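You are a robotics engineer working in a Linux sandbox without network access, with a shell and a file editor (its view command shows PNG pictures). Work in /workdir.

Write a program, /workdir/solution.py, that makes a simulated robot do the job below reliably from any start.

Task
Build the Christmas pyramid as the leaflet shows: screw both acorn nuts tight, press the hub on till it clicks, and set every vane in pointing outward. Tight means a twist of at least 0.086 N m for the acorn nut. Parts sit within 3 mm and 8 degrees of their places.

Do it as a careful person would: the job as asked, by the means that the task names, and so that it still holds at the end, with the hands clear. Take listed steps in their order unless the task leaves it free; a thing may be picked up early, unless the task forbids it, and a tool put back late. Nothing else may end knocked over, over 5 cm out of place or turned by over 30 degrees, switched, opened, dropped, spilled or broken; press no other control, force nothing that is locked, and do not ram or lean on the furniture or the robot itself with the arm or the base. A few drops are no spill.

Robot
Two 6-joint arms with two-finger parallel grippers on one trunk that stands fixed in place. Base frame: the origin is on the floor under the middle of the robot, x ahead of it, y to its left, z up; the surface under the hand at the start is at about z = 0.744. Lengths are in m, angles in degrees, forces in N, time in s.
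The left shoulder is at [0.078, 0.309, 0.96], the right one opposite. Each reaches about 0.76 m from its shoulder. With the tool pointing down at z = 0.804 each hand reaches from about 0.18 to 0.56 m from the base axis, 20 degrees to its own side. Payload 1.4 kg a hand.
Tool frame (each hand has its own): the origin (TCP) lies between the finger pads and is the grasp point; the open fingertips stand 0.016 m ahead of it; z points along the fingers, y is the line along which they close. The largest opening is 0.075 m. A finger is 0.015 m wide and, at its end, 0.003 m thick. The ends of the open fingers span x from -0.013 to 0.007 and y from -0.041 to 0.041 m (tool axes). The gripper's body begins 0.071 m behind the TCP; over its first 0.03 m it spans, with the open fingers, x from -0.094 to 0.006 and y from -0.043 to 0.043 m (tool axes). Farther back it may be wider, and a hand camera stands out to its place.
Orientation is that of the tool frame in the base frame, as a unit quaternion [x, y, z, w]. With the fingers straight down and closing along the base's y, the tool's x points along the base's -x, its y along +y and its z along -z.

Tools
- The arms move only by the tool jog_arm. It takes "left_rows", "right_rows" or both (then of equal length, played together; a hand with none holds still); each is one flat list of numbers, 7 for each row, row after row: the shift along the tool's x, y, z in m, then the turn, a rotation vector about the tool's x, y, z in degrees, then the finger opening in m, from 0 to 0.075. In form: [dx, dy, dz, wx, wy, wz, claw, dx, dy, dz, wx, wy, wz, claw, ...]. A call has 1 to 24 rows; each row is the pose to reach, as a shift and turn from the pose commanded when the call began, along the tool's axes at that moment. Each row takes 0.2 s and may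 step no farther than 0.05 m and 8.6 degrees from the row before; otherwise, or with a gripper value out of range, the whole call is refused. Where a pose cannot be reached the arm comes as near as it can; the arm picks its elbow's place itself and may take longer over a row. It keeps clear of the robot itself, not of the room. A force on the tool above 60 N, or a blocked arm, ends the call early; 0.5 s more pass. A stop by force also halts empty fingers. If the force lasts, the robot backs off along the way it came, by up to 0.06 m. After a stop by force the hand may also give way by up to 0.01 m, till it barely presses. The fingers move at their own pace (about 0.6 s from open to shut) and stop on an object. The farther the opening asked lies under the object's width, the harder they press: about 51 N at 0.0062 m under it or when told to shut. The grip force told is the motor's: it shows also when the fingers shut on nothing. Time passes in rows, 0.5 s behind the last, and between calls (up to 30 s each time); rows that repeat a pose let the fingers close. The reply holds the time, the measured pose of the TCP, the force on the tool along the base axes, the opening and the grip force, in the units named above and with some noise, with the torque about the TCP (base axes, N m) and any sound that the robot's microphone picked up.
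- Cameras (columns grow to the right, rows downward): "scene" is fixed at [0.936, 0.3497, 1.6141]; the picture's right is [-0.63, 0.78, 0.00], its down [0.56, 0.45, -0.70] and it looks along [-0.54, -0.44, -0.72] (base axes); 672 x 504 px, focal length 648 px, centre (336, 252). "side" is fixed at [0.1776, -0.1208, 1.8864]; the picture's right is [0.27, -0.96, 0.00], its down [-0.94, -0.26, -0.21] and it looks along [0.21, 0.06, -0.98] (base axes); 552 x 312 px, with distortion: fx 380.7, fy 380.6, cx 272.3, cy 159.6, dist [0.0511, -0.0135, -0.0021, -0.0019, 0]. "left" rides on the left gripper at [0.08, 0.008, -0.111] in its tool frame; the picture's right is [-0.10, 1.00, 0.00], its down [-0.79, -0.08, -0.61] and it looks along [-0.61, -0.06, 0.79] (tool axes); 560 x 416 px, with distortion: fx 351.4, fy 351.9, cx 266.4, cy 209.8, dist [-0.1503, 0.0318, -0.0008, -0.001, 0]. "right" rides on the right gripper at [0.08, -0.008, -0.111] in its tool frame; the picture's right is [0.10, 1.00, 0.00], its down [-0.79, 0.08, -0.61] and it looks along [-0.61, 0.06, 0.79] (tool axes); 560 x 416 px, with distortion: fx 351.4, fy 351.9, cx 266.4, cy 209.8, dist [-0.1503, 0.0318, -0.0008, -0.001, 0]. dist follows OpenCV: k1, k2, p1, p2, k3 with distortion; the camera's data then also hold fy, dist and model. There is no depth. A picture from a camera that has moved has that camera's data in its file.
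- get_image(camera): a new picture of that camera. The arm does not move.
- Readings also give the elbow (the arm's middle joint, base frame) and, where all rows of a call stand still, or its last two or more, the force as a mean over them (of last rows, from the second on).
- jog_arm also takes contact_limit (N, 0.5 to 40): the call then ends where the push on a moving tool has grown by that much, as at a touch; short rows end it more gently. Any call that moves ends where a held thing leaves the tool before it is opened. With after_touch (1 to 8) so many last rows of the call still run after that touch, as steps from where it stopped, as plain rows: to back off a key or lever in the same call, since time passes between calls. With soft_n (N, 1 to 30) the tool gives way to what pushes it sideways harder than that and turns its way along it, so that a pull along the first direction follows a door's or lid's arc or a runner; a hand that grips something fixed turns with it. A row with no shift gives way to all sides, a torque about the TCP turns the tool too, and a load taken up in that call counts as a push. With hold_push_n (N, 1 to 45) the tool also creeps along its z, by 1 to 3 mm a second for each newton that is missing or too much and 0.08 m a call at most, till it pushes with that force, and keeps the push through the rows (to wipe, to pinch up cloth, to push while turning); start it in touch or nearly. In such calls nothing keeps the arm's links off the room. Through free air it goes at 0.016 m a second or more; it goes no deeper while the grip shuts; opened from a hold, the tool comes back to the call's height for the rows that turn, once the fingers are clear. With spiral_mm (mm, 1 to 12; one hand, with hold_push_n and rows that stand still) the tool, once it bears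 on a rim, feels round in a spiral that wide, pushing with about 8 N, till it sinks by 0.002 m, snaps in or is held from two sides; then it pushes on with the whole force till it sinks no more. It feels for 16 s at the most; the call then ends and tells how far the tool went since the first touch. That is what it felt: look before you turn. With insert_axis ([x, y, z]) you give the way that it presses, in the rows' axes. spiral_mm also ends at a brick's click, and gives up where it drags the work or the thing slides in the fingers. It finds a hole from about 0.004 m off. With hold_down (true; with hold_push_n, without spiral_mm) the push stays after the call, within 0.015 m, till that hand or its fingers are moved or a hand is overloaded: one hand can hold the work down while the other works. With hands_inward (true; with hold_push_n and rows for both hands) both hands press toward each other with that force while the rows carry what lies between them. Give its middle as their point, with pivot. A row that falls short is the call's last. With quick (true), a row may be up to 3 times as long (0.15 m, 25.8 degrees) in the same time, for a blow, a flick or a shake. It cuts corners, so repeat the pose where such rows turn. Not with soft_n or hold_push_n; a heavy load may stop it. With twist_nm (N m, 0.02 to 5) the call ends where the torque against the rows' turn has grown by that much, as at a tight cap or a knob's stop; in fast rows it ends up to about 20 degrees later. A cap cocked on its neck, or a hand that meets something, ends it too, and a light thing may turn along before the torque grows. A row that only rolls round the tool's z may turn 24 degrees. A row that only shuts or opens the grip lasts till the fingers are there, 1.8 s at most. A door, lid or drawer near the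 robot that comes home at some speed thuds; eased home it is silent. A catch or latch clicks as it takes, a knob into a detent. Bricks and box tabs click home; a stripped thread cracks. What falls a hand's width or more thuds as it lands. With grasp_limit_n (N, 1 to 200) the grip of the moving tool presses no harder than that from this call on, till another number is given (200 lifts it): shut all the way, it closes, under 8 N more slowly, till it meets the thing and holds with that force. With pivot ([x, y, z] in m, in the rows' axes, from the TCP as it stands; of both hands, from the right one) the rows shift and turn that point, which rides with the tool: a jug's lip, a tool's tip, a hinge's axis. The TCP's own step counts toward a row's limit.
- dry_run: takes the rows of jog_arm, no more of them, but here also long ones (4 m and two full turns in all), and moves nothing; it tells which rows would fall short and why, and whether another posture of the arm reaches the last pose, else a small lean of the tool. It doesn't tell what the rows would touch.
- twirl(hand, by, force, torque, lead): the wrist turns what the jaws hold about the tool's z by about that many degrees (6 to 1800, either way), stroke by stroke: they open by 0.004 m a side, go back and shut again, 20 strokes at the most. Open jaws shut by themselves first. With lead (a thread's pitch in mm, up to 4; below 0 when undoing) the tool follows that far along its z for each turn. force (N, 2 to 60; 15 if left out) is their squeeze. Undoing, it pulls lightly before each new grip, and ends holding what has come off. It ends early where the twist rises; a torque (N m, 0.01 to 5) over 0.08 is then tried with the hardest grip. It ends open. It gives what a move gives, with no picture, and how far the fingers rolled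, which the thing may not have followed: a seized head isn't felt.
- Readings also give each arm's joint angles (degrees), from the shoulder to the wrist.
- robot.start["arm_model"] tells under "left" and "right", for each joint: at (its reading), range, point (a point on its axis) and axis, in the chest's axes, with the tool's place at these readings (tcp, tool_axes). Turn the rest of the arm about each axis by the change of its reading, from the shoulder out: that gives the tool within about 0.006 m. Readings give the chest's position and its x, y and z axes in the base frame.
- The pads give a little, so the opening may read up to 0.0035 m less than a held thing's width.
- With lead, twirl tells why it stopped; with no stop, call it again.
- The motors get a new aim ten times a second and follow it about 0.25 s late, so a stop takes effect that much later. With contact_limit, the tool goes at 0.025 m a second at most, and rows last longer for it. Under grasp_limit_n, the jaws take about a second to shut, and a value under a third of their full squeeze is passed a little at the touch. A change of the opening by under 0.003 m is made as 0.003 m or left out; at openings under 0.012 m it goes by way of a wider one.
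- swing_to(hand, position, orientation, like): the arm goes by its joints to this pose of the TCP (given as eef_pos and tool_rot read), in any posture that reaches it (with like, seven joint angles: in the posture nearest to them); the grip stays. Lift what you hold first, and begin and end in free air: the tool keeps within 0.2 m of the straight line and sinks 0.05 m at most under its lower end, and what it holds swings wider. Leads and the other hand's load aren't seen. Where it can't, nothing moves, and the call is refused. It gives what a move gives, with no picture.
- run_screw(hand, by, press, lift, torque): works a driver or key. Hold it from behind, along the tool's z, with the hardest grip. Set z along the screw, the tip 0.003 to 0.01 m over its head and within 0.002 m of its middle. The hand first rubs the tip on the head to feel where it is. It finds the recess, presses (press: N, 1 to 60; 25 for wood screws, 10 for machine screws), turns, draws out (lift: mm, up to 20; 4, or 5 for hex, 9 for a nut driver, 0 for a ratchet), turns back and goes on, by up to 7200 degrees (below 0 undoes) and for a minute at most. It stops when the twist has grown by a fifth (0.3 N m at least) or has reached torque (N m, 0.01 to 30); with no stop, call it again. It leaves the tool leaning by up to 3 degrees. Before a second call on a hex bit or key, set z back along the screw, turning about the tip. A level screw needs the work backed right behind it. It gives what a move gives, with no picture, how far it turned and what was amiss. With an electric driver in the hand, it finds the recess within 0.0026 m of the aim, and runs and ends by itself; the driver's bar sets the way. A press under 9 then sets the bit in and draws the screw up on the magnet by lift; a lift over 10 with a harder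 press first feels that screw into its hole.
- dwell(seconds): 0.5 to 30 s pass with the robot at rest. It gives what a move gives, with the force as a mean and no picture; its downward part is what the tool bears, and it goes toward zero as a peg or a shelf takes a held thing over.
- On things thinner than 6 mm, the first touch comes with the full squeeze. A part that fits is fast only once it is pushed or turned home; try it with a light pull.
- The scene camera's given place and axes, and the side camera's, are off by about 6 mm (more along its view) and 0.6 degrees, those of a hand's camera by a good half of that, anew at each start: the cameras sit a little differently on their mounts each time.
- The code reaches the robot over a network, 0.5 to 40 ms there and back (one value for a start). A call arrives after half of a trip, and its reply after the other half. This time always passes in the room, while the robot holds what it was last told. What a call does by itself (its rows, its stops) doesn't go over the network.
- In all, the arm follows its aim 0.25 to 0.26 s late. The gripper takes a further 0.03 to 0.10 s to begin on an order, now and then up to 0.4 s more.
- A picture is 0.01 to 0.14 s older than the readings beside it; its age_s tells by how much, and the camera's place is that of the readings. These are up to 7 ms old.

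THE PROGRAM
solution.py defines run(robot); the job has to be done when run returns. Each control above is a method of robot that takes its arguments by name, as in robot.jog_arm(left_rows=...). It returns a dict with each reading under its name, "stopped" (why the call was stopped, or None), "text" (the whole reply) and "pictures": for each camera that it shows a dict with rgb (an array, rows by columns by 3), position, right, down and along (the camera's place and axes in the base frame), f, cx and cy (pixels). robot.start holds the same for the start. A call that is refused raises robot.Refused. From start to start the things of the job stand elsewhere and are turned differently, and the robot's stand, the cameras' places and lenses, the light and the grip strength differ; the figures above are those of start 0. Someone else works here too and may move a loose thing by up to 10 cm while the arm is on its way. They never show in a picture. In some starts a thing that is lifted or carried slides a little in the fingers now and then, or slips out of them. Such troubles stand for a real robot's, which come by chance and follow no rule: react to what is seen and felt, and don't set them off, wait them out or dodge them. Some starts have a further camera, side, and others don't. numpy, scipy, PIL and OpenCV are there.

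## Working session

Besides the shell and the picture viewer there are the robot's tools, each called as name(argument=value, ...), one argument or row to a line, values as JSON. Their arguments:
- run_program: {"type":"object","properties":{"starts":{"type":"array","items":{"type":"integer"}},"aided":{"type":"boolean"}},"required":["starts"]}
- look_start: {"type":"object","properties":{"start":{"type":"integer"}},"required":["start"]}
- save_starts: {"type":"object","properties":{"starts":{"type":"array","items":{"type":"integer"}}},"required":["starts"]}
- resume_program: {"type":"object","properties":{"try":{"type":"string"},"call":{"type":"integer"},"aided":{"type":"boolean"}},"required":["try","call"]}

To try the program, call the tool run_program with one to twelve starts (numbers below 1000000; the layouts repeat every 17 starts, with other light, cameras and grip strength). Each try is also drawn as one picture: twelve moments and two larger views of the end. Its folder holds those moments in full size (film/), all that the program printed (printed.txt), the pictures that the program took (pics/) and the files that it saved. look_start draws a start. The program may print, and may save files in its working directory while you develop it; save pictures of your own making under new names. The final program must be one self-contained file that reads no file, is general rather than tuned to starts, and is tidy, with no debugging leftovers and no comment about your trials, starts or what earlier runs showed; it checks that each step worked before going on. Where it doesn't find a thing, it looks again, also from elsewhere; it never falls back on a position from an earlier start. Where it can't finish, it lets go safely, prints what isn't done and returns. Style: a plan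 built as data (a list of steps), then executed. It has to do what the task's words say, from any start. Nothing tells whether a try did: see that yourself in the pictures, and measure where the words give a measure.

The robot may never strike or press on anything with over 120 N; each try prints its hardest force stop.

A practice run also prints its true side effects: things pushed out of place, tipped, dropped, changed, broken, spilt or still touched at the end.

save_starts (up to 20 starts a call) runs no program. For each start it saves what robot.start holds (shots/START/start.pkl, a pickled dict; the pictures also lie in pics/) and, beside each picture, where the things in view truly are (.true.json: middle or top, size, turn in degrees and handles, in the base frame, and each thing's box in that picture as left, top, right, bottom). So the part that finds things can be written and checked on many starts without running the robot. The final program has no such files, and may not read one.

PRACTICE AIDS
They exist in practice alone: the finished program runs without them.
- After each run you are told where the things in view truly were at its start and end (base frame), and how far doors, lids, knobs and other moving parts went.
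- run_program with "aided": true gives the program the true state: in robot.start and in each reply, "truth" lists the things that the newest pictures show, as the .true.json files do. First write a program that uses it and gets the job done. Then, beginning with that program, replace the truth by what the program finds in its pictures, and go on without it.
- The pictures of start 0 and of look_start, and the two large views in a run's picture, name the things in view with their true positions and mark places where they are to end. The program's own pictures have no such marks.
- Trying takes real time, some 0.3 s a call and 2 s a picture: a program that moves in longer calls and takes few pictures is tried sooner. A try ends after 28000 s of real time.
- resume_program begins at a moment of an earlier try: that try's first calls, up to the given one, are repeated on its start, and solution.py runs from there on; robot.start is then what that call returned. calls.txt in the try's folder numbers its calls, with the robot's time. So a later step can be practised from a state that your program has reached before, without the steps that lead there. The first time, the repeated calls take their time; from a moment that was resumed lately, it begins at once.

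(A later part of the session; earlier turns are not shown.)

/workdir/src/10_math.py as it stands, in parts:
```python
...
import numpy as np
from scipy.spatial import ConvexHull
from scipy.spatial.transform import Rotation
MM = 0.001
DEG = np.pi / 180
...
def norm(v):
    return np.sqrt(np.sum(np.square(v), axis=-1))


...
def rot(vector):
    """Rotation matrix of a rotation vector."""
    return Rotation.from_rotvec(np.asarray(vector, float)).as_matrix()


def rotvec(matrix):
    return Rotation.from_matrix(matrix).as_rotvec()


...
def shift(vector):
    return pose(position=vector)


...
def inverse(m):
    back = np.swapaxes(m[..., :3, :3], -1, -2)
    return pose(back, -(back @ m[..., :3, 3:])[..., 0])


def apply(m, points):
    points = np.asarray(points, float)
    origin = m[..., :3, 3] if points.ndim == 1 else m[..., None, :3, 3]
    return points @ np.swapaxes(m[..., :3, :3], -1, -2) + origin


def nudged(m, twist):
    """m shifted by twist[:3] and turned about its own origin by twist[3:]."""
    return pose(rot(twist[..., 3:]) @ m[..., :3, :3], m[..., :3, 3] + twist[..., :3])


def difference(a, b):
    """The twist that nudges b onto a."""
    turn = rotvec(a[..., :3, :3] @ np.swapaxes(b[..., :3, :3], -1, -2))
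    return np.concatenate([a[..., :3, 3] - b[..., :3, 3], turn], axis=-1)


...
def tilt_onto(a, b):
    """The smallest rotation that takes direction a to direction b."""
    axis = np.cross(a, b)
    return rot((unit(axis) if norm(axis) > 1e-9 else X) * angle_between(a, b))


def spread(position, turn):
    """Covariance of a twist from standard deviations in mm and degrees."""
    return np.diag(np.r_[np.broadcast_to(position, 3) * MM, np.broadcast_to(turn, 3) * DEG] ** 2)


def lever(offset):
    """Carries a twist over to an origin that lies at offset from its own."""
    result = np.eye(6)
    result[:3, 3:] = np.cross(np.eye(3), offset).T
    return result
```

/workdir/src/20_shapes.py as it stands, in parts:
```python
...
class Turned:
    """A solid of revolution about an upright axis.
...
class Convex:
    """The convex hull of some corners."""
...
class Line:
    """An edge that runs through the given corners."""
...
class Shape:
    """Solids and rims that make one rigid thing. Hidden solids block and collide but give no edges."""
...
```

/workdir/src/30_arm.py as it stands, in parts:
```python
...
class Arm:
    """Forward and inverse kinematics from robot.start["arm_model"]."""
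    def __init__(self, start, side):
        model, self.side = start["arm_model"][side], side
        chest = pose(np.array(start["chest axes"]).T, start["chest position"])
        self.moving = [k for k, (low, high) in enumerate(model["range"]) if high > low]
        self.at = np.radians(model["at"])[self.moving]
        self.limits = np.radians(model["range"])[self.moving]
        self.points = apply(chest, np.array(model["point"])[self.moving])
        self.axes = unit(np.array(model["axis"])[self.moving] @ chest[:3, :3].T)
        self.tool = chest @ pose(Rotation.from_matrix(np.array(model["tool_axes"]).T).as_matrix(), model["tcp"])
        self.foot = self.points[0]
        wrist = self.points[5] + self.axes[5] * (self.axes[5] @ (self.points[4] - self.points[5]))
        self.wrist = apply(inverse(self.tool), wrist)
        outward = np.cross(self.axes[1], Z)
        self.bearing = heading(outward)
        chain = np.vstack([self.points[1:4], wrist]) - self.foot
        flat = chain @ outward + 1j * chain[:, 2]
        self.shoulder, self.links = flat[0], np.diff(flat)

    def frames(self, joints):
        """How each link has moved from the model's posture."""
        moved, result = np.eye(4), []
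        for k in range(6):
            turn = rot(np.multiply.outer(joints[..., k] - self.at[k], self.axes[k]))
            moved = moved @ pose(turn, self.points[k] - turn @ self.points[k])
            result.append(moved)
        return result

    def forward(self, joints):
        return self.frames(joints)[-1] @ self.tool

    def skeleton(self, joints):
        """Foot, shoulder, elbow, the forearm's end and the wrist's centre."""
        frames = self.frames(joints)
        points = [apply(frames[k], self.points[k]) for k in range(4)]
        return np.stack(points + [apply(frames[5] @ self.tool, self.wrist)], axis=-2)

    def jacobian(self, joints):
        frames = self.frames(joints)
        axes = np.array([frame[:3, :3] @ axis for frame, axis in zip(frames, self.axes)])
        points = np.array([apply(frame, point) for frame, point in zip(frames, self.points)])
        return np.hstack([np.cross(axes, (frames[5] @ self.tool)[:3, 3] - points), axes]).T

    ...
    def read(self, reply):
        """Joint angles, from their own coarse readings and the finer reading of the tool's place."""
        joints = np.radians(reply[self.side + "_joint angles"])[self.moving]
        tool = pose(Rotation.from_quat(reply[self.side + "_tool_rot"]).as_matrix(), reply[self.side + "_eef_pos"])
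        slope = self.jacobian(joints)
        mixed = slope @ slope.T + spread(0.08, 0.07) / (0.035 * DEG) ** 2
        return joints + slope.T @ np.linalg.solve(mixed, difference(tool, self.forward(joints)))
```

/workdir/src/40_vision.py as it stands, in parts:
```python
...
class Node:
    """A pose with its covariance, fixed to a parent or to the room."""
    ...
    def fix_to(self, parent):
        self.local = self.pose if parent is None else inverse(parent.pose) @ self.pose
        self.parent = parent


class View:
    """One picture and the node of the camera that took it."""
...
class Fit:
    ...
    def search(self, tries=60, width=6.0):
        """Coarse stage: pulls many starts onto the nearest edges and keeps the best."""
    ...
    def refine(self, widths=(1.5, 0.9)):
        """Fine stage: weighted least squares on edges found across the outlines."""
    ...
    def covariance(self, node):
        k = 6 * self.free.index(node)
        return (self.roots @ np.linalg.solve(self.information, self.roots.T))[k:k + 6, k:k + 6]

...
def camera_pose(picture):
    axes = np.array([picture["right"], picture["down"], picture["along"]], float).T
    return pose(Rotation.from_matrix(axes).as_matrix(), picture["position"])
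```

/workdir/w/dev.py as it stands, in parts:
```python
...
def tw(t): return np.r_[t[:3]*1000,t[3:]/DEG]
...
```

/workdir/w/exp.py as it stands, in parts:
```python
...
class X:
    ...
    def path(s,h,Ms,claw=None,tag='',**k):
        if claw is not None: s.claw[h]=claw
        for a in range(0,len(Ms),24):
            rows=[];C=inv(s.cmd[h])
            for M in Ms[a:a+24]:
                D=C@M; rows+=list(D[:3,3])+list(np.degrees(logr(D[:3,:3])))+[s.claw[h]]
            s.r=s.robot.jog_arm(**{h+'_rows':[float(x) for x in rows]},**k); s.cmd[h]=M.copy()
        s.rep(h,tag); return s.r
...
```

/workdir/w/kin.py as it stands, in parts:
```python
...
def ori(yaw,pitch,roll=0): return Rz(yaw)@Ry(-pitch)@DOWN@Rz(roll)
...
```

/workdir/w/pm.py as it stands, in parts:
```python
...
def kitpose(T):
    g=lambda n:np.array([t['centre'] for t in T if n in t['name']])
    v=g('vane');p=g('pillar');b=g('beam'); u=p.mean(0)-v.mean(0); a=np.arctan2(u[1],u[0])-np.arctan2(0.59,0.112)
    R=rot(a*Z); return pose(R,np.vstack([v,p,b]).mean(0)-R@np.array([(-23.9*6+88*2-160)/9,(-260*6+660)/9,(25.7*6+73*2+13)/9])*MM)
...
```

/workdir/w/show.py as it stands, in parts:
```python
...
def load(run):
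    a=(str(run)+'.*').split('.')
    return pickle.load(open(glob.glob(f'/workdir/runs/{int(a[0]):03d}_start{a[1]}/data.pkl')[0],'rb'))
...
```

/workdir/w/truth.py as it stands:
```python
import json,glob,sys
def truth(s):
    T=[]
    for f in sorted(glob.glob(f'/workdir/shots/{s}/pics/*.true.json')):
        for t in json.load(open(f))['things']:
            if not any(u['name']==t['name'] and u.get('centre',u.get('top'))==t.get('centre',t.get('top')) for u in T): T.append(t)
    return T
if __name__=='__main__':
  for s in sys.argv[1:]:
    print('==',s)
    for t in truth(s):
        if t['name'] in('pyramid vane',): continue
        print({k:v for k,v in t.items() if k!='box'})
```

```bash
cd /workdir && python3 - <<'EOF'
s=open('src/30_arm.py').read()
s=s.replace("""            turn = rot(np.multiply.outer(joints[..., k] - self.at[k], self.axes[k]))
""","""            angle, cross = (joints[..., k] - self.at[k])[..., None, None], self.crosses[k]
            turn = np.eye(3) + np.sin(angle) * cross + (1 - np.cos(angle)) * (cross @ cross)
""").replace("""        self.tool = chest @""","""        self.crosses = [np.cross(np.eye(3), axis) for axis in self.axes]
        self.tool = chest @""")
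open('src/30_arm.py','w').write(s)
EOF
cat > src/60_hand.py <<'EOF'


# ---------------------------------------------------------------------------
# A hand: its shape, where it truly is, and how to move it through friction.
# ---------------------------------------------------------------------------

OPEN = 0.075
# Sections through a finger: z, x of its front and back edges, y of its inner and outer faces.
FINGER = np.array([(14, 6.6, -4.6, -0.7, 2.4), (-12.2, 7.2, -29.2, 0.25, 6.6), (-50, 7.5, -66, 2.45, 22)])


def finger_shape(side):
    sections = FINGER * [1, 1, 1, side, side]
    solids = [Convex([(x, y, s[0]) for s in sections[k:k + 2] for x in s[1:3] for y in s[3:]]) for k in (0, 1)]
    carriage = box((-94, 7.5), (side * 2, side * 23), (-68, -50))
    lines = [Line(sections[:, [1, 4, 0]]), Line(np.vstack([sections[0, [1, 3, 0]], sections[:2, [2, 3, 0]]]))]
    return Shape([], lines, solids + [carriage])


def finger_balls():
    """Balls (x, y, z, radius) that fill the finger on the side of positive y."""
    balls = []
    for z in (14, 10.5, 6, 1, -5, -11, -18, -26, -36, -48, -58):
        front, back, inner, outer = (np.interp(-z, -FINGER[:, 0], FINGER[:, k]) for k in range(1, 5))
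        inner, back = max(inner, 0), back - 2 if z > -40 else -94
        radius = (outer - inner) / 2 + 0.6
        count = int(np.ceil((front - back - 2 * radius) / (1.2 * radius + 1.5))) + 1
        balls += [(x, inner + radius, z, radius) for x in np.linspace(back + radius, front - radius, count)]
    return np.array(balls) * MM


FINGER_SHAPES = {side: finger_shape(side) for side in (-1, 1)}
FINGER_BALLS = finger_balls()
PALM_SHAPE = Shape([box((-94, 6), (-46, 46), (-86, -53)), Turned([(31, -200), (31, -86)], (-44, 0))])
BOOM_SHAPE = Shape([box((-20, 75), (-13, 13), (-132, -112)), box((72, 103), (-21, 21), (-136, -104))])
PALM_BALLS = np.array([(x, y, -69, 17) for x in (-80, -56, -32, -8) for y in (-32, -11, 11, 32)]
                      + [(-44, 0, z, 35) for z in (-105, -135)] + [(x, 0, -122, 13) for x in (-5, 12, 29, 46, 63)]
                      + [(87, 0, -120, 23)]) * MM
# Radii of the foot, the upper arm, the forearm and the wrist.
LINK_RADII = (50, 45, 40, 48)


class Hand:
    """One arm with its gripper and camera.

    The readings miss the truth by degrees, so a Kalman filter learns from every picture: the joints'
    offsets and sag, the place of the foot, the camera's seat, and a local rest that fades with travel.
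    """

    OFFSET, SAG, FOOT, MOUNT, REST = (slice(k, k + 6) for k in range(0, 30, 6))
    PLAY = np.array([0.19, 0.04, 0.01, 0.03, 0.06, 0.04]) * DEG
    LOADED_PLAY = np.array([0, 0, 0, 0.1, 0.08, 0.1]) * DEG
    UNSURE_PLAY = np.array([0.06, 0.03, 0.02, 0.05, 0.06, 0.12]) * DEG

    def __init__(self, robot, side):
        start = robot.start
        self.robot, self.side, self.arm = robot, side, Arm(start, side)
        self.state = np.zeros(30)
        self.state[self.SAG] = np.array([0, 1.3, 0.3, 5.5, 6.5, 0]) * DEG
        self.cov = block_diag(np.diag(np.array([0.6, 0.6, 0.5, 3, 1.5, 2.5]) * DEG) ** 2,
                              np.diag(np.array([0, 1, 1, 2.5, 4, 0]) * DEG) ** 2,
                              spread(15, (0.7, 0.8, 1)), spread(3.2, 0.35), spread(1.2, 0.25))
        self.joints, self.slack, self.bias = self.arm.read(start), np.zeros(6), np.zeros(6)
        self.command = self.arm.forward(self.joints)
        self.mount = inverse(self.command) @ camera_pose(start["pictures"][side])
        self.opening, self.held, self.in_hand = OPEN, None, np.eye(4)
        lengths = norm(np.diff(self.arm.skeleton(self.joints), axis=0)) / MM
        self.links = [Shape([Turned([(0.6 * r, -r), (r, -0.4 * r), (r, length + 0.4 * r), (0.6 * r, length + r)])])
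                      for r, length in zip(LINK_RADII, lengths)]
        self.note(start)

    # What the hand knows of itself.

    def note(self, reply):
        joints = self.arm.read(reply)
        self.pass_through(joints)
        self.reply, self.width = reply, reply[self.side + "_gripper_width"]
        self.force, self.torque = (np.array(reply[self.side + key]) for key in ("_ft_force", "_wrist_torque"))

    def pass_through(self, joints):
        self.slack = np.clip(self.slack - (joints - self.joints), -self.PLAY, self.PLAY)
        self.joints = joints

    def overhang(self, joints):
        """The lever of the hand's weight about each joint."""
        frames = self.arm.frames(joints)
        weight = apply(frames[5] @ self.arm.tool, [-0.04, 0, -0.11])
        levers = [weight - apply(frame, point) for frame, point in zip(frames, self.arm.points)]
        axes = [frame[..., :3, :3] @ axis for frame, axis in zip(frames, self.arm.axes)]
        return np.stack([r[..., 0] * a[..., 1] - r[..., 1] * a[..., 0] for r, a in zip(levers, axes)], axis=-1)

    def true_joints(self, joints):
        overhang = self.overhang(joints)
        sag = self.state[self.SAG] * overhang + self.LOADED_PLAY * np.tanh(overhang / 0.003)
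        return joints + self.slack + self.state[self.OFFSET] + sag

    @property
    def stand(self):
        return nudged(shift(self.arm.foot), self.state[self.FOOT]) @ shift(-self.arm.foot)

    def tool_at(self, joints):
        return nudged(self.stand @ self.arm.forward(self.true_joints(joints)), self.state[self.REST])

    @property
    def pose(self):
        return self.tool_at(self.joints)

    @property
    def eye(self):
        """The camera's pose in the tool frame."""
        return nudged(self.mount, self.state[self.MOUNT])

    def solve(self, tools, rounds=3):
        """Joint readings that truly put the tool at these poses, and the room left to the limits."""
        joints, room = self.arm.solve(inverse(self.stand) @ tools)
        for _ in range(rounds):
            joints, room = self.arm.solve(self.arm.forward(joints) @ inverse(self.tool_at(joints)) @ tools)
        return joints, room

    def nodes(self, joints=None, width=None):
        """The hand as solids: two fingers, palm, camera boom, then the links."""
        joints, width = self.joints if joints is None else joints, self.width if width is None else width
        tool = self.tool_at(joints)
        nodes = [Node(tool @ shift(side * width / 2 * Y), shape=FINGER_SHAPES[side]) for side in (-1, 1)]
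        nodes += [Node(tool, shape=PALM_SHAPE), Node(tool, shape=BOOM_SHAPE)]
        points = apply(self.stand, self.arm.skeleton(self.true_joints(joints)))
        nodes += [Node(pose(tilt_onto(Z, b - a), a), shape=link) for a, b, link in zip(points, points[1:], self.links)]
        for node in nodes:
            node.margin = 1.5 * MM
        return nodes

    def balls(self, joints, width):
        """Centres and radii of balls that fill fingers, palm and arm, for a stack of postures."""
        finger = FINGER_BALLS + [0, width / 2, 0, 0]
        local = np.vstack([finger, finger * [1, -1, 1, 1], PALM_BALLS])
        points = apply(self.stand, self.arm.skeleton(self.true_joints(joints)))
        centres, radii = [apply(self.tool_at(joints), local[:, :3])], [local[:, 3]]
        for link, count in ((1, 5), (2, 6), (3, 3)):
            share = np.linspace(0, 1, count)[:, None]
            centres.append(points[:, link, None] * (1 - share) + points[:, link + 1, None] * share)
            radii.append(np.full(count, LINK_RADII[link] * MM))
        return np.concatenate(centres, axis=1), np.concatenate(radii)

    def camera_slope(self):
        """How the camera's pose changes with the filter's state."""
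        tool = self.pose
        eye = (tool @ self.eye)[:3, 3]
        carried = lever(eye - tool[:3, 3])
        by_joint = carried @ self.arm.jacobian(self.true_joints(self.joints))
        return np.hstack([by_joint, by_joint * self.overhang(self.joints), lever(eye - self.arm.foot),
                          block_diag(tool[:3, :3], tool[:3, :3]), carried])

    def learn(self, slope, twist, cov):
        """Takes over what a fit made of slope @ state: its change and its new covariance."""
        before = slope @ self.cov @ slope.T
        gain = np.linalg.solve(before, slope @ self.cov).T
        self.state = self.state + gain @ twist
        self.cov = self.cov - gain @ (before - cov) @ gain.T

    # Moving.

    def friction(self, joints):
        """How far each joint trails its command."""
        return (np.array([0.22, 0.3, 0.45, 0.3, 0.36, 0.3]) + np.abs(self.overhang(joints)) * [0, 0.8, 0.2, 0.5, 0, 0]) * DEG

    def send(self, commands, **options):
        """Plays joint commands as rows. Tells whether they ran to their end."""
        tools = self.arm.forward(np.array(commands))
        for first in range(0, len(tools), 24):
            steps = inverse(self.command) @ tools[first:first + 24]
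            shifts, turns = np.round(steps[:, :3, 3], 4), np.round(rotvec(steps[:, :3, :3]) / DEG, 2)
            rows = np.c_[shifts, turns, np.full(len(steps), self.opening)]
            reply = self.robot.jog_arm(**{self.side + "_rows": rows.ravel().tolist()}, **options)
            self.command = self.command @ pose(rot(turns[-1] * DEG), shifts[-1])
            if reply["stopped"]:
                break
        self.note(reply)
        return not reply["stopped"]

    def follow(self, path, **options):
        """Runs through postures, a row each, with every joint led by as much as it trails."""
        lead, commands = np.zeros(6), []
        for joints in path:
            lead = np.clip(lead + (joints - self.joints) / (0.1 * DEG), -1, 1)
            commands.append(joints + self.bias + lead * self.friction(joints))
            self.pass_through(joints)
        return self.send(commands, **options)
EOF
sed -i 's/^from scipy.spatial import ConvexHull/from scipy.linalg import block_diag\nfrom scipy.spatial import ConvexHull/' src/10_math.py
cat > solution.py <<'EOF'
import sys; sys.path.insert(0,'/workdir/w')
from pm import *
from kin import ori
def run(robot):
    sys.stdout=open('log.txt','w',buffering=1); rng=np.random.default_rng(0)
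    K=kitpose(robot.start['truth'])@shift([-.001,0,0])
    SH={n:globals()[n+'_shape']() for n in('base','tray','vane','pillar','beam')}
    W=[Node(K@shift(np.array(p)*MM),shape=SH[n]) for n,p in[('base',(0,0,0)),('tray',(0,0,0)),('beam',BATTENS)]+[('vane',p) for p in RACK_PEGS]+[('pillar',p) for p in STAND_HOLES]]
    h=Hand(robot,'right')
    def go(T):
        q,room=h.solve(T); assert room>0.02,(q,room)
        n=int(np.abs(q-h.joints).sum()/.1)+2; h.follow(np.linspace(h.joints,q,n+1)[1:])
    def look(tag):
        p=robot.get_image(camera='right')['pictures']['right']; before=h.pose
        if tag=='cal':
            cam=Node(h.eye,h.cov[h.MOUNT,h.MOUNT]); f=[Node(shift(s*h.width/2*Y),shape=FINGER_SHAPES[s]) for s in(-1,1)]
            F=Fit([View(p,cam)],f,[cam],f).search(60,8).refine(); h.learn(np.eye(30)[h.MOUNT],difference(cam.pose,h.eye),F.covariance(cam)); print('mount',F.quality,tw(h.state[h.MOUNT]))
        S=h.camera_slope(); c0=h.pose@h.eye; cam=Node(c0,S@h.cov@S.T); own=h.nodes()[:3]
        for n in own: n.fix_to(cam)
        F=Fit([View(p,cam,own)],W,[cam],W).search(100,8 if tag=='cal' else 3).refine(); h.learn(S,difference(cam.pose,c0),F.covariance(cam))
        d=tw(difference(h.pose,before)); print(tag,round(F.quality,2),d); return d
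    for yaw,pi,ro,p in((30,0,0,(-.03,-.02,.2)),(30,20,50,(-.05,-.05,.15)),(10,10,-50,(-.05,-.12,.12)),(40,10,20,(-.03,-.04,.09))):
        go(pose(ori(yaw,pi,ro),apply(K,p))); look('cal')
    G=h.pose; R={}
    def buzz(aim,amps,mask):
        f=h.friction(aim); lead=np.clip((aim-h.joints)/(.1*DEG),-1,1)*(1-mask)
        h.send([aim+h.bias+f*(lead+mask*a*(-1)**j*np.array([1,1,-1,1,1,1])) for j,a in enumerate(amps)])
    for rep in range(10):
      for mode in('ff','b6','b10','b6n'):
        T=shift(rng.normal(size=3)*.004)@G; h.bias[:]=0; go(shift([0,0,.015])@T); go(shift([0,0,.008])@T); o=[]
        mask=np.array([mode!='b6n',1,1,1,1,1]); amps=list(np.linspace(2.2,.7,10 if mode=='b10' else 5))+[0]
        for it in range(4):
            if mode=='ff':
                Tk=shift([0,0,.0015*(3-it)])@T; aim=h.solve(Tk)[0]; h.follow(np.linspace(h.joints,aim,3)[1:])
            else: Tk=T; aim=h.solve(T)[0]; buzz(aim,amps,mask)
            h.bias+=(aim-h.joints)*(.6 if it==0 else .4); o.append(tw(difference(h.pose,Tk))[:3])
        o.append(look(mode)[:3] if rep<7 else np.full(3,np.nan)); P0=h.pose
        for dz in(.003,.006,.014):
            Tk=shift([0,0,-dz])@P0; h.follow(np.linspace(h.joints,h.solve(Tk)[0],3)[1:]); o.append(tw(difference(h.pose,Tk))[:3])
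        R.setdefault(mode,[]).append(o)
    for m in R: print('RES',m,'\n',np.sqrt(np.nanmean(np.square(R[m]),0)).T,'\n',np.nanmean(R[m],0).T)
    print(h.state.reshape(5,6)*1000)
EOF
```

```text
(no output)
```

run_program(
  starts=[6],
  aided=true,
)

```text
start 6: the program crashed; ended at 0 s after 0 calls; force stops 0; side effects: none; picture: runs/011_start6/film.png
truly, at the start (base frame, m): carousel with spindle middle [0.622, 0.17, 0.835], turned -66.0 degrees; turned angel middle [0.603, 0.423, 0.755], turned 163.0 degrees; turned spruce middle [0.5, 0.375, 0.781], turned 133.0 degrees; turned pillar middle [0.653, 0.267, 0.83], turned -96.0 degrees; turned pillar middle [0.66, 0.326, 0.83], turned -96.0 degrees; cross beam middle [0.372, -0.004, 0.77], turned -96.0 degrees; pyramid vane middle [0.561, -0.206, 0.782], turned -6.0 degrees; pyramid vane middle [0.552, -0.285, 0.782], turned -6.0 degrees; pyramid vane middle [0.543, -0.365, 0.782], turned -6.0 degrees; pyramid vane middle [0.412, -0.189, 0.782], turned -6.0 degrees; pyramid vane middle [0.403, -0.269, 0.782], turned -6.0 degrees; pyramid vane middle [0.394, -0.348, 0.782], turned -6.0 degrees; wax tea light middle [0.377, 0.13, 0.765], turned 150.0 degrees; wax tea light middle [0.42, 0.212, 0.765], turned -96.0 degrees; wax tea light middle [0.428, 0.282, 0.765], turned -96.0 degrees; wax tea light middle [0.54, 0.314, 0.765], turned -150.0 degrees
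truly, at the end (base frame, m): carousel with spindle middle [0.622, 0.17, 0.835], turned -66.0 degrees; turned angel middle [0.603, 0.423, 0.755], turned 163.0 degrees; turned spruce middle [0.5, 0.375, 0.781], turned 133.0 degrees; turned pillar middle [0.653, 0.267, 0.83], turned -96.0 degrees; turned pillar middle [0.66, 0.326, 0.83], turned -96.0 degrees; cross beam middle [0.372, -0.004, 0.77], turned -96.0 degrees; pyramid vane middle [0.561, -0.206, 0.782], turned -6.0 degrees; pyramid vane middle [0.552, -0.285, 0.782], turned -6.0 degrees; pyramid vane middle [0.543, -0.365, 0.782], turned -6.0 degrees; pyramid vane middle [0.412, -0.189, 0.782], turned -6.0 degrees; pyramid vane middle [0.403, -0.269, 0.782], turned -6.0 degrees; pyramid vane middle [0.394, -0.348, 0.782], turned -6.0 degrees; wax tea light middle [0.377, 0.13, 0.765], turned 150.0 degrees; wax tea light middle [0.42, 0.212, 0.765], turned -96.0 degrees; wax tea light middle [0.428, 0.282, 0.765], turned -96.0 degrees; wax tea light middle [0.54, 0.314, 0.765], turned -150.0 degrees
Traceback (most recent call last):
  File "solution.py", line 23, in run
    go(pose(ori(yaw,pi,ro),apply(K,p))); look('cal')
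    ~~^^^^^^^^^^^^^^^^^^^^^^^^^^^^^^^^^
  File "solution.py", line 11, in go
    q,room=h.solve(T); assert room>0.02,(q,room)
                              ^^^^^^^^^
AssertionError: (array([0.54, 1.14, 0.24, 1.75, 1.57, 0.01]), array(-0.78))
```

```bash
cd /workdir && cat runs/011_start6/log.txt | grep -v "^\(ff\|b6\|b10\)"
```

```text
(no output)
```

```bash
cd /workdir && sed -i 's/in((30,0,0,(-.03,-.02,.2)),(30,20,50,(-.05,-.05,.15)),(10,10,-50,(-.05,-.12,.12)),(40,10,20,(-.03,-.04,.09)))/in((30,0,0,(-.15,-.12,.15)),(30,20,50,(-.1,-.05,.15)),(10,10,-50,(-.09,-.12,.12)),(40,12,20,(-.07,-.06,.08)))/' solution.py; python3 - <<'EOF'
import sys; sys.path.insert(0,'w')
from pm import *
from kin import ori
class R: start=pickle.load(open('shots/6/start.pkl','rb'))
h=Hand(R,'right');K=kitpose(truth(6))
for yaw,pi,ro,p in((30,0,0,(-.15,-.12,.15)),(30,20,50,(-.1,-.05,.15)),(10,10,-50,(-.09,-.12,.12)),(40,12,20,(-.07,-.06,.08))):
    T=pose(ori(yaw,pi,ro),apply(K,p)); q,r=h.solve(T); print(q/DEG,r,tw(difference(h.tool_at(q),T)),h.overhang(q))
print(h.arm.limits/DEG,h.balls(q[None],.03)[0].shape,len(h.nodes()),h.camera_slope().shape)
EOF
```

```text
[29.77 29.16 83.74 66.65 89.99 -0.21] 0.37270593578778444 [-0.06 -0.03  0.02 -0.01  0.02  0.  ] [ 0.    0.37  0.25 -0.   -0.    0.  ]
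[28.75 25.42 90.39 43.25 89.48 48.87] 0.7809619239922526 [-0.06 -0.03 -0.01 -0.01  0.02 -0.  ] [ 0.    0.4   0.29  0.04  0.   -0.  ]
[ 29.27  31.13  87.31  51.32  93.39 -31.01] 0.6401268600409125 [-0.06 -0.02  0.   -0.01  0.02 -0.  ] [ 0.    0.4   0.26  0.02 -0.01  0.  ]
[28.16 44.12 74.45 48.79 87.47  8.43] 0.6842646549385534 [-0.06 -0.03  0.   -0.01  0.02  0.  ] [ 0.    0.45  0.27  0.02  0.   -0.  ]
[[-148.  173.]
 [ -88.  118.]
 [   2.  175.]
 [ -88.   88.]
 [   2.  178.]
 [-118.  118.]] (1, 170, 3) 8 (6, 30)
```

run_program(
  starts=[6],
  aided=true,
)

```text
start 6: the program ran to its end; ended at 518 s after 396 calls; force stops 0; side effects: none; picture: runs/012_start6/film.png
truly, at the start (base frame, m): carousel with spindle middle [0.622, 0.17, 0.835], turned -66.0 degrees; turned angel middle [0.603, 0.423, 0.755], turned 163.0 degrees; turned spruce middle [0.5, 0.375, 0.781], turned 133.0 degrees; turned pillar middle [0.653, 0.267, 0.83], turned -96.0 degrees; turned pillar middle [0.66, 0.326, 0.83], turned -96.0 degrees; cross beam middle [0.372, -0.004, 0.77], turned -96.0 degrees; pyramid vane middle [0.561, -0.206, 0.782], turned -6.0 degrees; pyramid vane middle [0.552, -0.285, 0.782], turned -6.0 degrees; pyramid vane middle [0.543, -0.365, 0.782], turned -6.0 degrees; pyramid vane middle [0.412, -0.189, 0.782], turned -6.0 degrees; pyramid vane middle [0.403, -0.269, 0.782], turned -6.0 degrees; pyramid vane middle [0.394, -0.348, 0.782], turned -6.0 degrees; wax tea light middle [0.377, 0.13, 0.765], turned 150.0 degrees; wax tea light middle [0.42, 0.212, 0.765], turned -96.0 degrees; wax tea light middle [0.428, 0.282, 0.765], turned -96.0 degrees; wax tea light middle [0.54, 0.314, 0.765], turned -150.0 degrees
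truly, at the end (base frame, m): carousel with spindle middle [0.622, 0.17, 0.835], turned -66.0 degrees; turned angel middle [0.603, 0.423, 0.755], turned 163.0 degrees; turned spruce middle [0.5, 0.375, 0.781], turned 133.0 degrees; turned pillar middle [0.653, 0.267, 0.83], turned -96.0 degrees; turned pillar middle [0.66, 0.326, 0.83], turned -96.0 degrees; cross beam middle [0.372, -0.004, 0.77], turned -96.0 degrees; pyramid vane middle [0.561, -0.206, 0.782], turned -6.0 degrees; pyramid vane middle [0.552, -0.285, 0.782], turned -6.0 degrees; pyramid vane middle [0.543, -0.365, 0.782], turned -6.0 degrees; pyramid vane middle [0.412, -0.189, 0.782], turned -6.0 degrees; pyramid vane middle [0.403, -0.269, 0.782], turned -6.0 degrees; pyramid vane middle [0.394, -0.348, 0.782], turned -6.0 degrees; wax tea light middle [0.377, 0.13, 0.765], turned 150.0 degrees; wax tea light middle [0.42, 0.212, 0.765], turned -96.0 degrees; wax tea light middle [0.428, 0.282, 0.765], turned -96.0 degrees; wax tea light middle [0.54, 0.314, 0.765], turned -150.0 degrees
```

```bash
cd /workdir && cat runs/012_start6/log.txt | grep -v "^\(ff\|b6\|b10\)"
```

```text
mount 0.7232240612978493 [ 1.57 -1.6   2.63  0.14 -0.28  0.05]
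cal 0.83 [-1.75  1.9   3.87  1.15 -0.14 -2.16]
mount 0.7964914011123589 [ 1.54 -1.48  2.52  0.14 -0.22  0.14]
cal 0.79 [ 1.11 -0.5  -0.13 -0.12 -0.66 -0.42]
mount 0.789812008266454 [ 1.27 -2.62  2.53 -0.11 -0.13 -0.23]
cal 0.78 [ 0.69  0.07  0.12  0.08 -0.11  0.26]
mount 0.7946770734379761 [ 1.07 -1.88  2.26  0.05  0.07  0.02]
cal 0.75 [-0.27  0.08  0.12  0.05 -0.02  0.03]
RES ff 
 [[1.29 1.78 0.59 1.16 0.04 0.55 0.79 1.07]
 [0.71 0.9  0.34 0.67 0.05 0.28 0.4  0.47]
 [1.43 2.09 0.87 1.48 0.13 0.7  0.93 0.77]] 
 [[-0.83  0.38  0.29 -0.71 -0.03 -0.19 -0.03 -0.79]
 [-0.44  0.12  0.05 -0.18 -0.   -0.08  0.04 -0.32]
 [-0.53 -0.1   0.13 -1.05 -0.02 -0.04  0.68  0.01]]
RES b6 
 [[1.64 0.82 0.78 0.67 0.04 1.01 0.86 0.42]
 [1.02 0.87 0.36 0.38 0.03 0.52 0.48 0.38]
 [1.79 1.35 1.44 1.4  0.09 1.13 1.33 1.11]] 
 [[-1.14 -0.26  0.1   0.11  0.02 -0.05  0.77  0.19]
 [-0.89 -0.53 -0.17 -0.02  0.    0.08  0.4   0.1 ]
 [-1.36 -0.97 -0.52 -0.06 -0.06  0.06  1.26  0.67]]
RES b10 
 [[1.16 1.12 0.8  1.01 0.02 1.02 0.73 0.45]
 [0.72 0.86 0.63 0.44 0.13 0.43 0.48 0.35]
 [1.18 1.37 0.91 1.45 0.05 1.19 1.51 1.47]] 
 [[-0.67 -0.26 -0.25 -0.21 -0.   -0.32  0.44 -0.15]
 [-0.48 -0.26 -0.01  0.02  0.05 -0.19  0.15  0.02]
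 [-0.52 -1.18 -0.67 -0.76 -0.02 -0.57  1.23  1.14]]
RES b6n 
 [[0.92 1.02 1.21 0.61 0.02 0.98 0.77 0.8 ]
 [0.68 0.92 0.59 0.58 0.04 0.55 0.33 0.33]
 [1.54 1.67 2.38 1.94 0.03 1.33 1.68 1.73]] 
 [[-0.42 -0.73 -0.8  -0.42  0.    0.14  0.66  0.28]
 [-0.42 -0.21 -0.46 -0.39 -0.02  0.1   0.24  0.11]
 [-0.02 -1.43 -2.   -1.46  0.01  0.41  1.49  1.64]]
[[-112.53   -2.      2.37    8.79  -10.76    8.28]
 [   0.     22.32  -28.71   16.87  -25.19    0.  ]
 [  -4.32    6.57   -3.88    9.48  -11.04   90.83]
 [   1.31   -1.41    2.32    2.43   -0.81    3.19]
 [  -0.03    0.04   -0.02    5.55   -3.15   -6.02]]
```

```bash
cd /workdir && cat > solution.py <<'EOF'
import sys; sys.path.insert(0,'/workdir/w')
from pm import *
from kin import ori
def run(robot):
    sys.stdout=open('log.txt','w',buffering=1); rng=np.random.default_rng(0)
    h=Hand(robot,'right')
    def go(T):
        q,room=h.solve(T); assert room>0.02,(q,room)
        n=int(np.abs(q-h.joints).sum()/.1)+2; h.follow(np.linspace(h.joints,q,n+1)[1:])
    go(pose(ori(30,12,20),[.44,-.08,.9])); q0=h.joints.copy()
    for js in([3,4],[2,0]):
      m=np.zeros(6); m[js]=1
      for mode in'ABCDEFG':
        E=[];O=[]
        for rep in range(12):
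            q=h.joints.copy(); aim=np.where(m,q0+rng.normal(size=6)*.15*DEG,q); f=h.friction(aim)
            back=lambda b:[aim-m*(b*DEG+f)]*2
            fw=lambda b:aim+m*(f-b*DEG)
            rows=dict(A=back(1)+[fw(0)],B=back(1)+[fw(b) for b in(.75,.5,.25,0)],C=back(2)+[fw(0)],D=back(.5)+[fw(0)],
               E=[aim+m*(f+a*DEG)*(-1)**j for j,a in enumerate(np.linspace(.6,-.1,6)) for _ in(0,1)]+[aim],
               F=back(1)+[fw(0),fw(0),aim-m*f*.5,aim-m*f*.5]*3+[aim],G=back(1)+[fw(0),fw(0),aim])[mode]
            h.send(rows); E.append((h.joints-aim)/DEG)
        E=np.array(E); print(js,mode,'mean',E.mean(0),'std',E.std(0),E[:,js[0]])
    E=[]
    for rep in range(12):
        q=h.joints.copy(); s=(-1)**(rep//3); aim=q+np.eye(6)[1]*s*.5*DEG; f=h.friction(q)*np.eye(6)[1]*s
        h.send([q+f*.5,(q+aim)/2+f,aim+f]); E.append((h.joints-aim)/DEG)
    print(np.array(E).T)
EOF
```

```text
(no output)
```

run_program(
  starts=[6],
  aided=true,
)

```text
start 6: the program ran to its end; ended at 345 s after 182 calls; force stops 0; side effects: none; picture: runs/013_start6/film.png
truly, at the start (base frame, m): carousel with spindle middle [0.622, 0.17, 0.835], turned -66.0 degrees; turned angel middle [0.603, 0.423, 0.755], turned 163.0 degrees; turned spruce middle [0.5, 0.375, 0.781], turned 133.0 degrees; turned pillar middle [0.653, 0.267, 0.83], turned -96.0 degrees; turned pillar middle [0.66, 0.326, 0.83], turned -96.0 degrees; cross beam middle [0.372, -0.004, 0.77], turned -96.0 degrees; pyramid vane middle [0.561, -0.206, 0.782], turned -6.0 degrees; pyramid vane middle [0.552, -0.285, 0.782], turned -6.0 degrees; pyramid vane middle [0.543, -0.365, 0.782], turned -6.0 degrees; pyramid vane middle [0.412, -0.189, 0.782], turned -6.0 degrees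; pyramid vane middle [0.403, -0.269, 0.782], turned -6.0 degrees; pyramid vane middle [0.394, -0.348, 0.782], turned -6.0 degrees; wax tea light middle [0.377, 0.13, 0.765], turned 150.0 degrees; wax tea light middle [0.42, 0.212, 0.765], turned -96.0 degrees; wax tea light middle [0.428, 0.282, 0.765], turned -96.0 degrees; wax tea light middle [0.54, 0.314, 0.765], turned -150.0 degrees
truly, at the end (base frame, m): carousel with spindle middle [0.622, 0.17, 0.835], turned -66.0 degrees; turned angel middle [0.603, 0.423, 0.755], turned 163.0 degrees; turned spruce middle [0.5, 0.375, 0.781], turned 133.0 degrees; turned pillar middle [0.653, 0.267, 0.83], turned -96.0 degrees; turned pillar middle [0.66, 0.326, 0.83], turned -96.0 degrees; cross beam middle [0.372, -0.004, 0.77], turned -96.0 degrees; pyramid vane middle [0.561, -0.206, 0.782], turned -6.0 degrees; pyramid vane middle [0.552, -0.285, 0.782], turned -6.0 degrees; pyramid vane middle [0.543, -0.365, 0.782], turned -6.0 degrees; pyramid vane middle [0.412, -0.189, 0.782], turned -6.0 degrees; pyramid vane middle [0.403, -0.269, 0.782], turned -6.0 degrees; pyramid vane middle [0.394, -0.348, 0.782], turned -6.0 degrees; wax tea light middle [0.377, 0.13, 0.765], turned 150.0 degrees; wax tea light middle [0.42, 0.212, 0.765], turned -96.0 degrees; wax tea light middle [0.428, 0.282, 0.765], turned -96.0 degrees; wax tea light middle [0.54, 0.314, 0.765], turned -150.0 degrees
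```

```bash
cd /workdir && cat runs/013_start6/log.txt
```

```text
[3, 4] A mean [-0.   -0.01  0.1   0.11  0.14  0.01] std [0.08 0.04 0.14 0.23 0.13 0.09] [ 0.31 -0.34  0.02  0.12  0.15  0.02 -0.08  0.11 -0.23  0.32  0.36  0.5 ]
[3, 4] B mean [-0.05  0.01 -0.14  0.29 -0.04 -0.02] std [0.03 0.03 0.11 0.19 0.16 0.09] [0.33 0.21 0.18 0.11 0.02 0.57 0.22 0.71 0.42 0.26 0.28 0.17]
[3, 4] C mean [ 0.02  0.03 -0.05  0.22  0.13  0.02] std [0.08 0.11 0.37 0.24 0.12 0.07] [ 0.05  0.4   0.41 -0.17  0.61  0.38  0.47  0.09 -0.02 -0.1   0.3   0.29]
[3, 4] D mean [ 0.    0.02 -0.07  0.22  0.18  0.01] std [0.08 0.08 0.18 0.25 0.07 0.06] [ 0.37  0.09  0.28  0.4  -0.06  0.19 -0.02  0.5   0.76  0.19 -0.2   0.09]
[3, 4] E mean [-0.03  0.02 -0.1  -0.   -0.09 -0.  ] std [0.08 0.05 0.18 0.17 0.06 0.05] [ 0.01 -0.1  -0.1   0.13  0.28  0.14 -0.12 -0.24  0.27  0.05 -0.23 -0.12]
[3, 4] F mean [0.   0.01 0.01 0.12 0.04 0.03] std [0.06 0.06 0.3  0.21 0.07 0.05] [ 0.18 -0.22 -0.2   0.29 -0.    0.32  0.33  0.09  0.04  0.21 -0.1   0.46]
[3, 4] G mean [-0.01  0.01  0.02 -0.03  0.01 -0.04] std [0.06 0.04 0.22 0.2  0.09 0.05] [-0.08 -0.05  0.09  0.33  0.06  0.22 -0.34 -0.22 -0.31  0.02  0.11 -0.14]
[2, 0] A mean [-0.11 -0.    0.49 -0.14 -0.01  0.02] std [0.1  0.06 0.45 0.3  0.04 0.08] [ 0.39 -0.01  0.62  0.39  0.41  0.63  1.01 -0.06  1.57  0.09  0.79  0.11]
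[2, 0] B mean [-0.07 -0.    0.19  0.01 -0.   -0.01] std [0.07 0.02 0.31 0.19 0.01 0.06] [ 0.07 -0.2   0.09  0.87  0.35  0.67  0.   -0.22  0.08  0.22  0.3   0.04]
[2, 0] C mean [-0.32  0.06  0.17  0.05  0.01 -0.18] std [0.17 0.1  0.63 0.28 0.04 0.13] [ 0.92 -0.94 -0.71 -0.25 -0.46  0.18  0.86 -0.11  0.8   0.77  0.51  0.51]
[2, 0] D mean [-0.11  0.01  0.28 -0.04  0.01 -0.  ] std [0.14 0.07 0.52 0.26 0.04 0.09] [-0.22  0.36  0.09 -0.44 -0.09  0.35 -0.28  0.06  0.86  0.46  1.42  0.78]
[2, 0] E mean [ 0.01  0.02  0.09  0.06 -0.    0.08] std [0.06 0.04 0.33 0.2  0.02 0.08] [ 0.62  0.46  0.01 -0.25  0.11 -0.06  0.32 -0.45  0.31 -0.4   0.36  0.03]
[2, 0] F mean [-0.09  0.02 -0.08  0.1   0.    0.01] std [0.04 0.05 0.31 0.16 0.02 0.09] [-0.6   0.12 -0.32 -0.33 -0.22 -0.21 -0.3   0.42 -0.24  0.32  0.38  0.06]
[2, 0] G mean [-0.24  0.02 -0.02  0.1   0.   -0.01] std [0.09 0.08 0.36 0.2  0.02 0.1 ] [ 0.43  0.67 -0.02  0.04 -0.75  0.03  0.2  -0.21  0.22 -0.24 -0.23 -0.36]
[[-0.07 -0.08 -0.02 -0.01  0.06 -0.03  0.08 -0.1  -0.02  0.03  0.08 -0.05]
 [ 0.15 -0.04  0.    0.44  0.3   0.26 -0.31 -0.03  0.05  0.45  0.42  0.38]
 [-0.04 -0.01  0.02  0.    0.    0.09  0.15  0.02 -0.01 -0.02 -0.46  0.02]
 [ 0.14 -0.1  -0.07  0.17  0.11  0.02 -0.14 -0.12  0.14  0.    0.62  0.12]
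 [-0.   -0.   -0.01  0.02 -0.01 -0.01  0.01 -0.03  0.03 -0.02  0.    0.02]
 [ 0.01 -0.02 -0.01 -0.    0.01 -0.   -0.01  0.01  0.02 -0.02  0.01 -0.01]]
```

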